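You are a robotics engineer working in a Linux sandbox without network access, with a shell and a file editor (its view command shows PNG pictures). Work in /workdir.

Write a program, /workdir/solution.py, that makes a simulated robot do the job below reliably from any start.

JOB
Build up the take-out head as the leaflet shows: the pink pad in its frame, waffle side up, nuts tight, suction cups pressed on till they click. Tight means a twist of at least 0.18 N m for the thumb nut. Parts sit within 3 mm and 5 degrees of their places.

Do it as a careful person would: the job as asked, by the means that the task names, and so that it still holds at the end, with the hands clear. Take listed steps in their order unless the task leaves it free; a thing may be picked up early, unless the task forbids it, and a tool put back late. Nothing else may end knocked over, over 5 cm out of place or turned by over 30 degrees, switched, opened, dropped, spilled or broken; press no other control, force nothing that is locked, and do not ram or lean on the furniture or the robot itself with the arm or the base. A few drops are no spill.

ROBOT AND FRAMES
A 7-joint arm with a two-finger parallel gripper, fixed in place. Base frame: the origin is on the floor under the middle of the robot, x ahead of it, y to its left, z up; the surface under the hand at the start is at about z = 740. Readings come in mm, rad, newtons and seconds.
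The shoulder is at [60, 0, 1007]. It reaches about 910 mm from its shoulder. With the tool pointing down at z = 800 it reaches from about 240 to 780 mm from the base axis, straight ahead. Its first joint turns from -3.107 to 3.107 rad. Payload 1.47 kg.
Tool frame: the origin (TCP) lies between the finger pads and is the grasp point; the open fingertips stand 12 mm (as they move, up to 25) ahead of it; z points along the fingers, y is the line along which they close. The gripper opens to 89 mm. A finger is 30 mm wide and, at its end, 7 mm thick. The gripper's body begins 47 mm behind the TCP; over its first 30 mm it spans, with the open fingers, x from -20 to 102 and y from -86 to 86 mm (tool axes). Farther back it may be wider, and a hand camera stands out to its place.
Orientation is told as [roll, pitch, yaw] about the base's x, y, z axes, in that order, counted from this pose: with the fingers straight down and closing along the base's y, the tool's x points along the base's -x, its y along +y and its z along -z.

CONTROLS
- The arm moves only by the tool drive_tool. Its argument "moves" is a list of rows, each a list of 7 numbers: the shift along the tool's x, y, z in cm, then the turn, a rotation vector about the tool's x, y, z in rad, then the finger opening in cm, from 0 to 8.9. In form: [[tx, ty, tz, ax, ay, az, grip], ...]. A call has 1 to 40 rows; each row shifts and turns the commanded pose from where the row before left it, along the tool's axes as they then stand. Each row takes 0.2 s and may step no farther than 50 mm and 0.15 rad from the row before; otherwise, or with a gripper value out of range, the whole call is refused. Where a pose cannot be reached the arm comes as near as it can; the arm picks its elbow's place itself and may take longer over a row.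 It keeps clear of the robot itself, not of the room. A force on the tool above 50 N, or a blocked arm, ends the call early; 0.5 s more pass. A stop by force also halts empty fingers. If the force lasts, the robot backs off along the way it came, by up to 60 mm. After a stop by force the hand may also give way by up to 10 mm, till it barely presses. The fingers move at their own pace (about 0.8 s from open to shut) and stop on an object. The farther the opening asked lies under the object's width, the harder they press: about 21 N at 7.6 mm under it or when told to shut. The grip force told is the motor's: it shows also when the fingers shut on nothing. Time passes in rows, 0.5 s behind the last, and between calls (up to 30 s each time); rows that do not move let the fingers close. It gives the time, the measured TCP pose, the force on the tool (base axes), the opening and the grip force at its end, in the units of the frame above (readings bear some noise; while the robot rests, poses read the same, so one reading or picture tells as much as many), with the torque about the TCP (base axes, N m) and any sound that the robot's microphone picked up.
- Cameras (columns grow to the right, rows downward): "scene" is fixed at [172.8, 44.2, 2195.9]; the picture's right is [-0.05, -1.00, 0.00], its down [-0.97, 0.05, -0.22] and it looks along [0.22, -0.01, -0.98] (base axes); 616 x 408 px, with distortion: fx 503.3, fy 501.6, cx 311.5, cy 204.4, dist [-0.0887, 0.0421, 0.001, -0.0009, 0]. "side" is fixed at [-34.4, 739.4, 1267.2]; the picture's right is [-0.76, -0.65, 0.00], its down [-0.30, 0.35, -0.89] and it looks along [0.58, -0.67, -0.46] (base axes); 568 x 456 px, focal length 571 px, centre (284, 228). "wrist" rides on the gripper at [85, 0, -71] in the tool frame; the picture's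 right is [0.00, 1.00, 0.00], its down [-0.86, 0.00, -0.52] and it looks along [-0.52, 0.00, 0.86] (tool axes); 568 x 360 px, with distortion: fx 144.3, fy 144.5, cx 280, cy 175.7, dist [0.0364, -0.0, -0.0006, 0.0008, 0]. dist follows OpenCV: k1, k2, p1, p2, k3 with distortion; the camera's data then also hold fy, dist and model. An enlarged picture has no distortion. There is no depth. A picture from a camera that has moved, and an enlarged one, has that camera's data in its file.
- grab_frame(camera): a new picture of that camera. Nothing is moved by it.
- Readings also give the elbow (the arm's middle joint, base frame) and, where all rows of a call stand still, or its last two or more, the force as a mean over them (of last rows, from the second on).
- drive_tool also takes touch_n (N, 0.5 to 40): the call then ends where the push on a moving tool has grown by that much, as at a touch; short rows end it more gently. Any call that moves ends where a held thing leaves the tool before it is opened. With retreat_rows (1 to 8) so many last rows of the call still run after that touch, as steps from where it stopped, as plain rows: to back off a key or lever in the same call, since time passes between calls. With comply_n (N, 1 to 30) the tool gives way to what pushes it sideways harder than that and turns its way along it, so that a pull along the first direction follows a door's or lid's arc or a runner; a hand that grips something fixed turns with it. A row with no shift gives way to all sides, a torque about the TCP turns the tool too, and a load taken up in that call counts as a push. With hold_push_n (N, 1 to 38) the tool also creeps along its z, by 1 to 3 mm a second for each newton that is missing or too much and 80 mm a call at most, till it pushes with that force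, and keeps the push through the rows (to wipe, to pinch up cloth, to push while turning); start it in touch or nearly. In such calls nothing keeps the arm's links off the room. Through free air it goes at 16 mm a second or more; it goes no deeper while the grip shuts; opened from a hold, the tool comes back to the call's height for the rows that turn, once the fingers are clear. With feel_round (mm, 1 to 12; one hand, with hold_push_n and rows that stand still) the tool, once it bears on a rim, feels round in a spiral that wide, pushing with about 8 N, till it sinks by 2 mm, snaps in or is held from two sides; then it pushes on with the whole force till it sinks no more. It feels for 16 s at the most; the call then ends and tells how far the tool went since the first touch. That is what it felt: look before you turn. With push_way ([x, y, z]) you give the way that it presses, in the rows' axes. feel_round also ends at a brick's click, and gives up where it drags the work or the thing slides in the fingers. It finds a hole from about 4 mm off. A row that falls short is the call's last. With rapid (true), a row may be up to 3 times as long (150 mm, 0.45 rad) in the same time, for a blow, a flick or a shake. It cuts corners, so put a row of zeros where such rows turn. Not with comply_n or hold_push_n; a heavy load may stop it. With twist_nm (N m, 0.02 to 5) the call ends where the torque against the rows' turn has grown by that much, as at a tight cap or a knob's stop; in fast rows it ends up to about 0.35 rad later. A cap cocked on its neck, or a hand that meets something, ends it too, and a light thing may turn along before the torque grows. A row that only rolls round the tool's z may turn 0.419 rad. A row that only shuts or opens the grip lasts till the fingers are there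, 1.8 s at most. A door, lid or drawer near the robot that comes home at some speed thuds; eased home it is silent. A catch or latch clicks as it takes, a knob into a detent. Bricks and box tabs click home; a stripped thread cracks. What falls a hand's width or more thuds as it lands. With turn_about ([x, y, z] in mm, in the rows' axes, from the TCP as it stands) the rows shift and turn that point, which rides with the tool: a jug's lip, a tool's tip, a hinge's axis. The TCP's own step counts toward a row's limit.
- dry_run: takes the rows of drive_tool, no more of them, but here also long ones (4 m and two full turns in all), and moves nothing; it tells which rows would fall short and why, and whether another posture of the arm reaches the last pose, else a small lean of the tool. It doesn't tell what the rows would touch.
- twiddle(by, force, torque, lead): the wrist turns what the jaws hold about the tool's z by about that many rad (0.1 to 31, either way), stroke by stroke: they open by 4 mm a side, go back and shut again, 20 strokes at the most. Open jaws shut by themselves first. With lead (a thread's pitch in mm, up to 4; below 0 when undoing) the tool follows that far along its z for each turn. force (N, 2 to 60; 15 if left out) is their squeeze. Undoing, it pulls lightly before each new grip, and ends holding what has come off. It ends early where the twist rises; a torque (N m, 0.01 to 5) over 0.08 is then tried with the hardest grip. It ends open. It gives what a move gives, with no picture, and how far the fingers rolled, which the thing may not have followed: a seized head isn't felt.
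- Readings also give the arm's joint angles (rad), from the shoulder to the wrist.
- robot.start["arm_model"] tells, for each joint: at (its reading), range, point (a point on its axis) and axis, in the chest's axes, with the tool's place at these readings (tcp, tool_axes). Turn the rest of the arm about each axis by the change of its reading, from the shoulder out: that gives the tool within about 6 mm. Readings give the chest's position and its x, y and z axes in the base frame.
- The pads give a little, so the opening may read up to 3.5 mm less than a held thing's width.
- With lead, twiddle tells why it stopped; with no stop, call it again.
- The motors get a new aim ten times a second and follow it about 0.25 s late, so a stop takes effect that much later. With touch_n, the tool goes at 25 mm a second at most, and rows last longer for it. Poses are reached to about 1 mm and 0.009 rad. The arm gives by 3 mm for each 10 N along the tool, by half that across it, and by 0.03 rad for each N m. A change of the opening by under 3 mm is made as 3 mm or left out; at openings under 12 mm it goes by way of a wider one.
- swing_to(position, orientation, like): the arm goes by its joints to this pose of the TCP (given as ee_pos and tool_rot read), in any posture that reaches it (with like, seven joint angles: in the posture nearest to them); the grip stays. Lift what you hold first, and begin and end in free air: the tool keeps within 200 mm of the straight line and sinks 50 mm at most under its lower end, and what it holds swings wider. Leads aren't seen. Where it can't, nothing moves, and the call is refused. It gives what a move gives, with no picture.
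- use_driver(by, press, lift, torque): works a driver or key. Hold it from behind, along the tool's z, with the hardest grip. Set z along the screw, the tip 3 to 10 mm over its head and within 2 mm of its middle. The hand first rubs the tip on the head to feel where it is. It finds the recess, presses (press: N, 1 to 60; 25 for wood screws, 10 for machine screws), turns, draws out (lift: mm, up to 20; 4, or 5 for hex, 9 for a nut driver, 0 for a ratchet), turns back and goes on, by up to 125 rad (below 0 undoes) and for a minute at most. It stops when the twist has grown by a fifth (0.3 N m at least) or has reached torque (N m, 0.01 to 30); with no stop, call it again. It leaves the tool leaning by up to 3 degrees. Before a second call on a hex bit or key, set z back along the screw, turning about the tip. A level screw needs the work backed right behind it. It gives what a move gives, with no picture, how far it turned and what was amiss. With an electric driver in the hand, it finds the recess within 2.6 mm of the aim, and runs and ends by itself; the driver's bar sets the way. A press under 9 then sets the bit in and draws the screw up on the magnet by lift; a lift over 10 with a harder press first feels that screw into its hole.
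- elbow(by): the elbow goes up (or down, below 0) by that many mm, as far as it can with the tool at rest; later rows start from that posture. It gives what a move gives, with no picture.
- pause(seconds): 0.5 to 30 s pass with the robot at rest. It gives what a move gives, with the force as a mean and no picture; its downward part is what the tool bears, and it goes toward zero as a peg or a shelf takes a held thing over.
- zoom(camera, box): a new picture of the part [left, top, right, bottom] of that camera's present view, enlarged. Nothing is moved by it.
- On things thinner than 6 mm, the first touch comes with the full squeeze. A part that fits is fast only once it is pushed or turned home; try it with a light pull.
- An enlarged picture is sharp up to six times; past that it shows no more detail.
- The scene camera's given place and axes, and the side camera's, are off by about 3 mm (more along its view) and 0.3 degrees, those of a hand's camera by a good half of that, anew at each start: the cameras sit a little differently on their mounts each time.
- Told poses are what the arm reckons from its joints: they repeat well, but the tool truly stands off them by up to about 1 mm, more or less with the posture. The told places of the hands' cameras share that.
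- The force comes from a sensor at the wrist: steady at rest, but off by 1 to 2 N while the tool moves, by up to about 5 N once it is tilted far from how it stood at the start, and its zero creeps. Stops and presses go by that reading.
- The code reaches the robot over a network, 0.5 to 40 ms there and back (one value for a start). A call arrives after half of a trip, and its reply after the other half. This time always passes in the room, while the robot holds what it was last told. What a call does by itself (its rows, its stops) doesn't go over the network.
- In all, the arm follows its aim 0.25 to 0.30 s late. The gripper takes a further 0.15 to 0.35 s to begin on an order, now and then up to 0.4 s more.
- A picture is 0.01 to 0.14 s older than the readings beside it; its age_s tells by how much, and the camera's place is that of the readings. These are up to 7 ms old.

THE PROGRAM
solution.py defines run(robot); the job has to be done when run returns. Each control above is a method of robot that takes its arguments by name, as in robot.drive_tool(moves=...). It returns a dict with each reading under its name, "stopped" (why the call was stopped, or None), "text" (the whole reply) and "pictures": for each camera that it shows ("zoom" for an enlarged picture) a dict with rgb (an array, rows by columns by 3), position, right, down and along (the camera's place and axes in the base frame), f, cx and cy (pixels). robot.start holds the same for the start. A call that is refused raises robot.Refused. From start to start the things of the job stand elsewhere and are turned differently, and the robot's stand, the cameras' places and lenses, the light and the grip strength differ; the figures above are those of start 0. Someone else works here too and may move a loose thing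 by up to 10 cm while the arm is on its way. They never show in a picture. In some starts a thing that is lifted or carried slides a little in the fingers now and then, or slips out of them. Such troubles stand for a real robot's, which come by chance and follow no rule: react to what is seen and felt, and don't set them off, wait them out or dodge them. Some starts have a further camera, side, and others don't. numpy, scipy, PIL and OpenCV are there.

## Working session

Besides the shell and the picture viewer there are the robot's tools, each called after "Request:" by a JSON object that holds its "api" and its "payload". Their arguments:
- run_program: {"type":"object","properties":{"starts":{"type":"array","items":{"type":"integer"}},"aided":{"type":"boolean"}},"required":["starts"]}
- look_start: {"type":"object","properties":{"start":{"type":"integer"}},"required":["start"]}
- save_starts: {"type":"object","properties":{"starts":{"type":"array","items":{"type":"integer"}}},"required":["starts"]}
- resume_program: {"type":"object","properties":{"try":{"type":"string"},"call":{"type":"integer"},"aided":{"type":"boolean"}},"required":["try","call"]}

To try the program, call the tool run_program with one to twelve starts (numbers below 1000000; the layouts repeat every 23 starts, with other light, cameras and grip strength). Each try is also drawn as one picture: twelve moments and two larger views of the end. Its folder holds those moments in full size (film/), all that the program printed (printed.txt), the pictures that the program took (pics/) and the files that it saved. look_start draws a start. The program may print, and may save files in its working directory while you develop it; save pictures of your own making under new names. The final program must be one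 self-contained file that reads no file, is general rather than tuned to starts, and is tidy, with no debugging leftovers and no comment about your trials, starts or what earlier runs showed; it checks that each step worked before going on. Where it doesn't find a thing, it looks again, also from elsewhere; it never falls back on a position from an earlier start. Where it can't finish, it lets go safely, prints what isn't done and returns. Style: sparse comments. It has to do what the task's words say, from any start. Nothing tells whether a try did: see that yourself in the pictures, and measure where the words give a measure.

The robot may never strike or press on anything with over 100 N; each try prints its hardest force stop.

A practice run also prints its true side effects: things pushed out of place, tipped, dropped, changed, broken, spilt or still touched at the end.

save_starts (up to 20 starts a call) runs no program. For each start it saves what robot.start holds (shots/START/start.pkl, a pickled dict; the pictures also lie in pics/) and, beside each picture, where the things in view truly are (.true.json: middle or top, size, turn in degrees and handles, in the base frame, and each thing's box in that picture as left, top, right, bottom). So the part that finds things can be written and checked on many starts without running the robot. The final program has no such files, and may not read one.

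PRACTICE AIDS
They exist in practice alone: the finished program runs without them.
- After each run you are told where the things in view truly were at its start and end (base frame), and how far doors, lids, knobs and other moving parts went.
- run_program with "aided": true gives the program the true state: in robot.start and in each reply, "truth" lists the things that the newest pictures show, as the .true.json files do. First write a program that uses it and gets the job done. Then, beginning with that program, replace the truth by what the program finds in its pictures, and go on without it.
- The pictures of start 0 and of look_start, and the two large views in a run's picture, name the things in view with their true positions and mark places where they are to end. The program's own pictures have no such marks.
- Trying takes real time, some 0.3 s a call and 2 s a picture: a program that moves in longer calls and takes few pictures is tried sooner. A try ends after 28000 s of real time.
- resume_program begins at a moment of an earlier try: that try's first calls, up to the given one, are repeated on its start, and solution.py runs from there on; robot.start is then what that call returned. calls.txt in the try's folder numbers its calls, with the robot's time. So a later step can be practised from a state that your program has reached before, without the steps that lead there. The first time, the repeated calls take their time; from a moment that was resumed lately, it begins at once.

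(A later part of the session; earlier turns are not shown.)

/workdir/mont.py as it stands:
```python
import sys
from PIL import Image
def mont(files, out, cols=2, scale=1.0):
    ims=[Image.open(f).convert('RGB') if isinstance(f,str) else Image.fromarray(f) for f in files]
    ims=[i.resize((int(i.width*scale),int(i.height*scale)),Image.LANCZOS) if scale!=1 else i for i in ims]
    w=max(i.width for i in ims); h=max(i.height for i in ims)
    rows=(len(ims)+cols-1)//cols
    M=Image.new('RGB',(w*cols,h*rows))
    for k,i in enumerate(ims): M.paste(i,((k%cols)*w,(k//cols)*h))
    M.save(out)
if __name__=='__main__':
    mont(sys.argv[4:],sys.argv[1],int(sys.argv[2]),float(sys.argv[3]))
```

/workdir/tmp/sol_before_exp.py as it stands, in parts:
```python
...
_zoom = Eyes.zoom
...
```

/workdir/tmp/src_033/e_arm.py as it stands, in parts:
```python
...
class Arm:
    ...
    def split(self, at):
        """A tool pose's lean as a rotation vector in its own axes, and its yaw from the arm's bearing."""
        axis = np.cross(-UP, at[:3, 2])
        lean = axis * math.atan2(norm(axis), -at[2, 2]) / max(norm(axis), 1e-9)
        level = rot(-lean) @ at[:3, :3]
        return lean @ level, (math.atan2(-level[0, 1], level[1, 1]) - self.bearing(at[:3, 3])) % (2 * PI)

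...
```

View /workdir/runs/033_start2017/film.png

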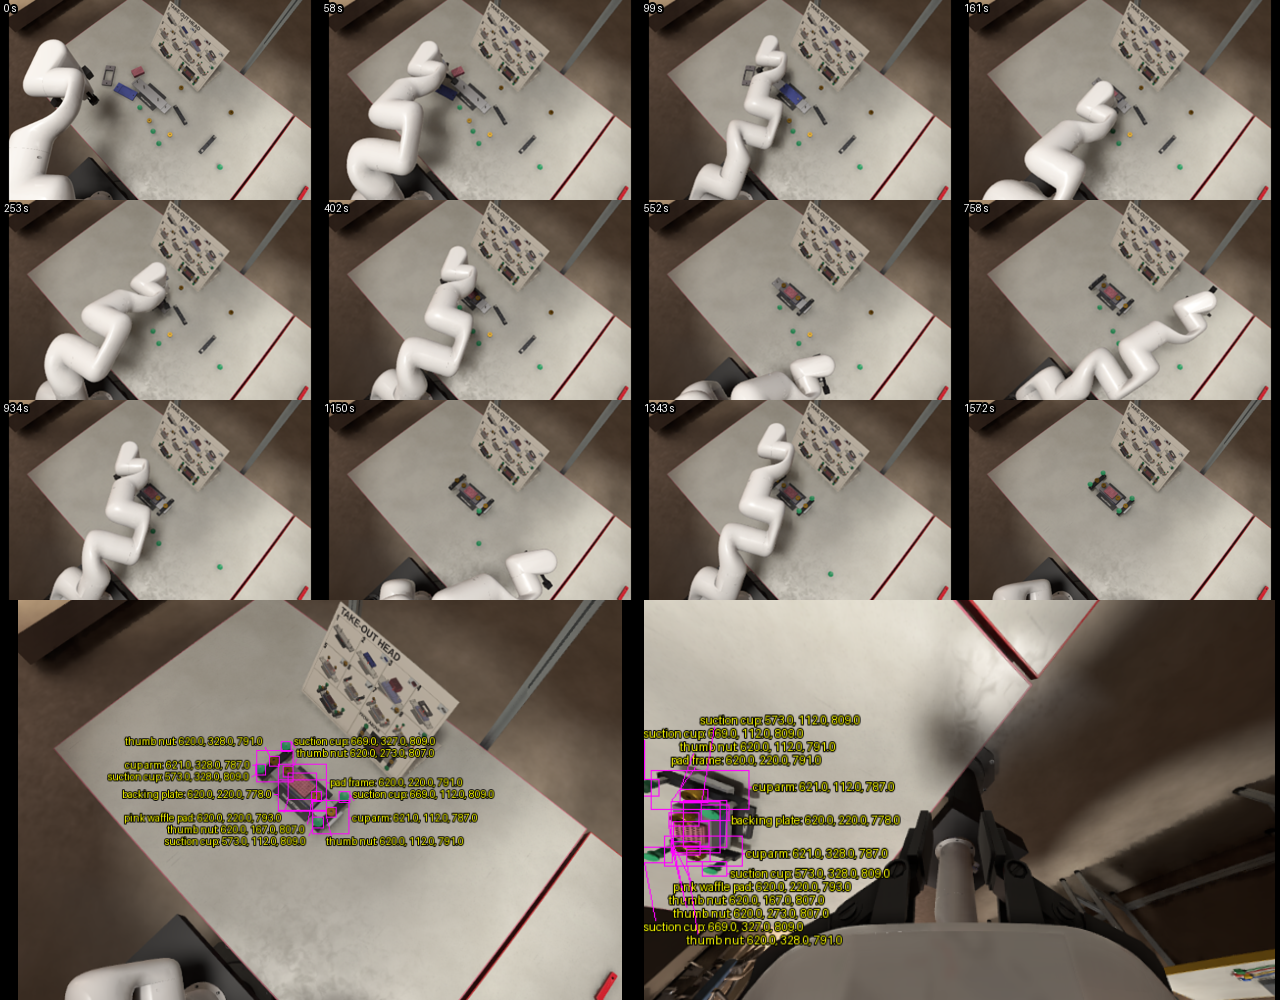

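View /workdir/tmp/a.png

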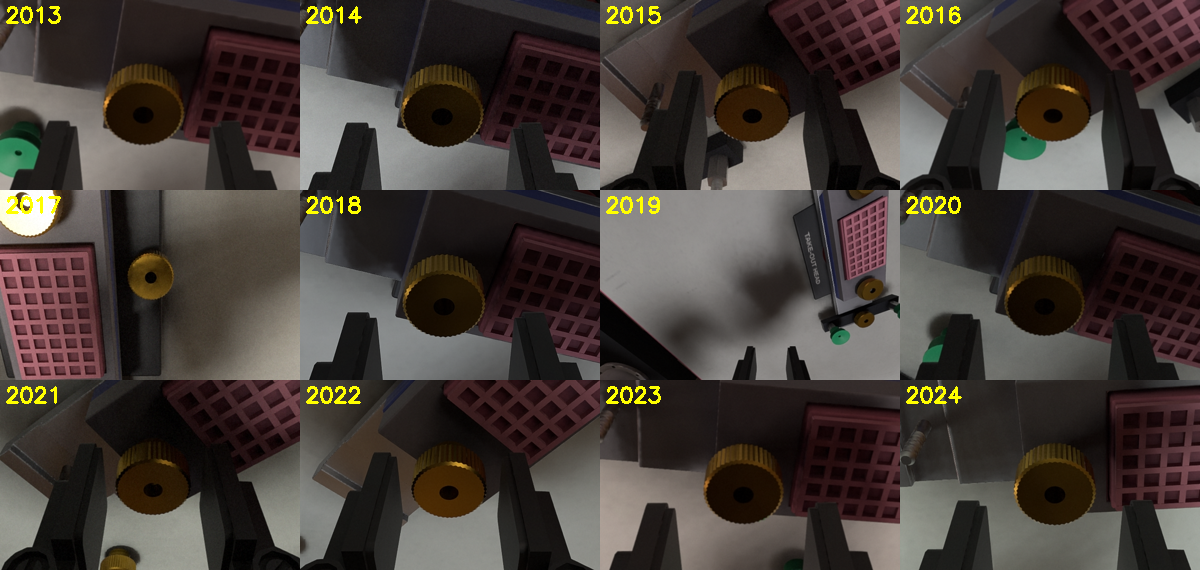

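```bash
cd /workdir && grep -l "no click\|may not be tight\|Not done" runs/033_start*/printed.txt; echo "warnings checked"; for d in runs/033_start*; do echo $d $(grep -c slipped $d/printed.txt); done; python - <<'EOT'
import glob, numpy as np, cv2
from PIL import Image
from mont import mont
ims=[]
for s in (2017,2019):
    files = sorted(glob.glob(f'runs/033_start{s}/pics/*_zoom.png'), key=lambda f: int(f.split('/')[-1].split('_')[0]))
    for f in files[-3:]:
        im=np.array(Image.open(f).convert('RGB').resize((400,253))); im=((im/255.)**.7*255).astype(np.uint8)
        cv2.putText(im,str(s),(5,22),0,.7,(255,255,0),2); ims.append(im)
mont(ims,'tmp/b.png',3)
EOT
```

```text
warnings checked
runs/033_start2013 0
runs/033_start2014 0
runs/033_start2015 0
runs/033_start2016 0
runs/033_start2017 4
runs/033_start2018 0
runs/033_start2019 3
runs/033_start2020 1
runs/033_start2021 0
runs/033_start2022 2
runs/033_start2023 0
runs/033_start2024 0
```

View /workdir/tmp/b.png

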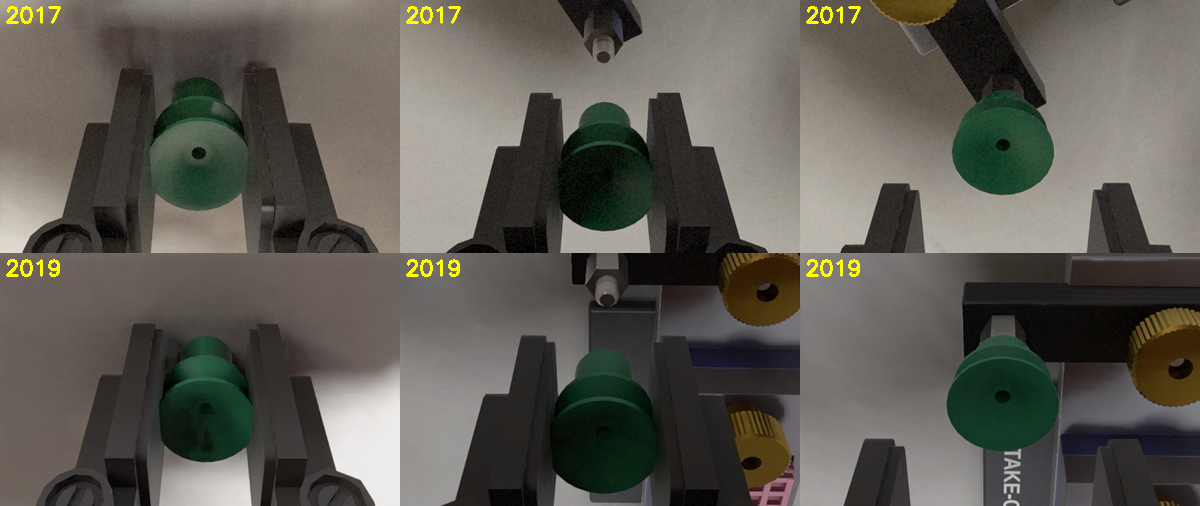

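```bash
cd /workdir && cmp solution.py tmp/solution_033.py && cmp solution.py runs/033_start2024/solution.py && echo "final file = file that was run"; tail -14 solution.py
```

```text
final file = file that was run
                return True
        return False


def run(robot):
    job = Job(robot)
    for name, step in job.steps():
        if not job.attempt(step, 15):
            print(f"Not done: {name}, and the steps after it.")
            job.lost = None
            break
    else:
        print("The take-out head is built.")
    job.attempt(job.park, 3)
```

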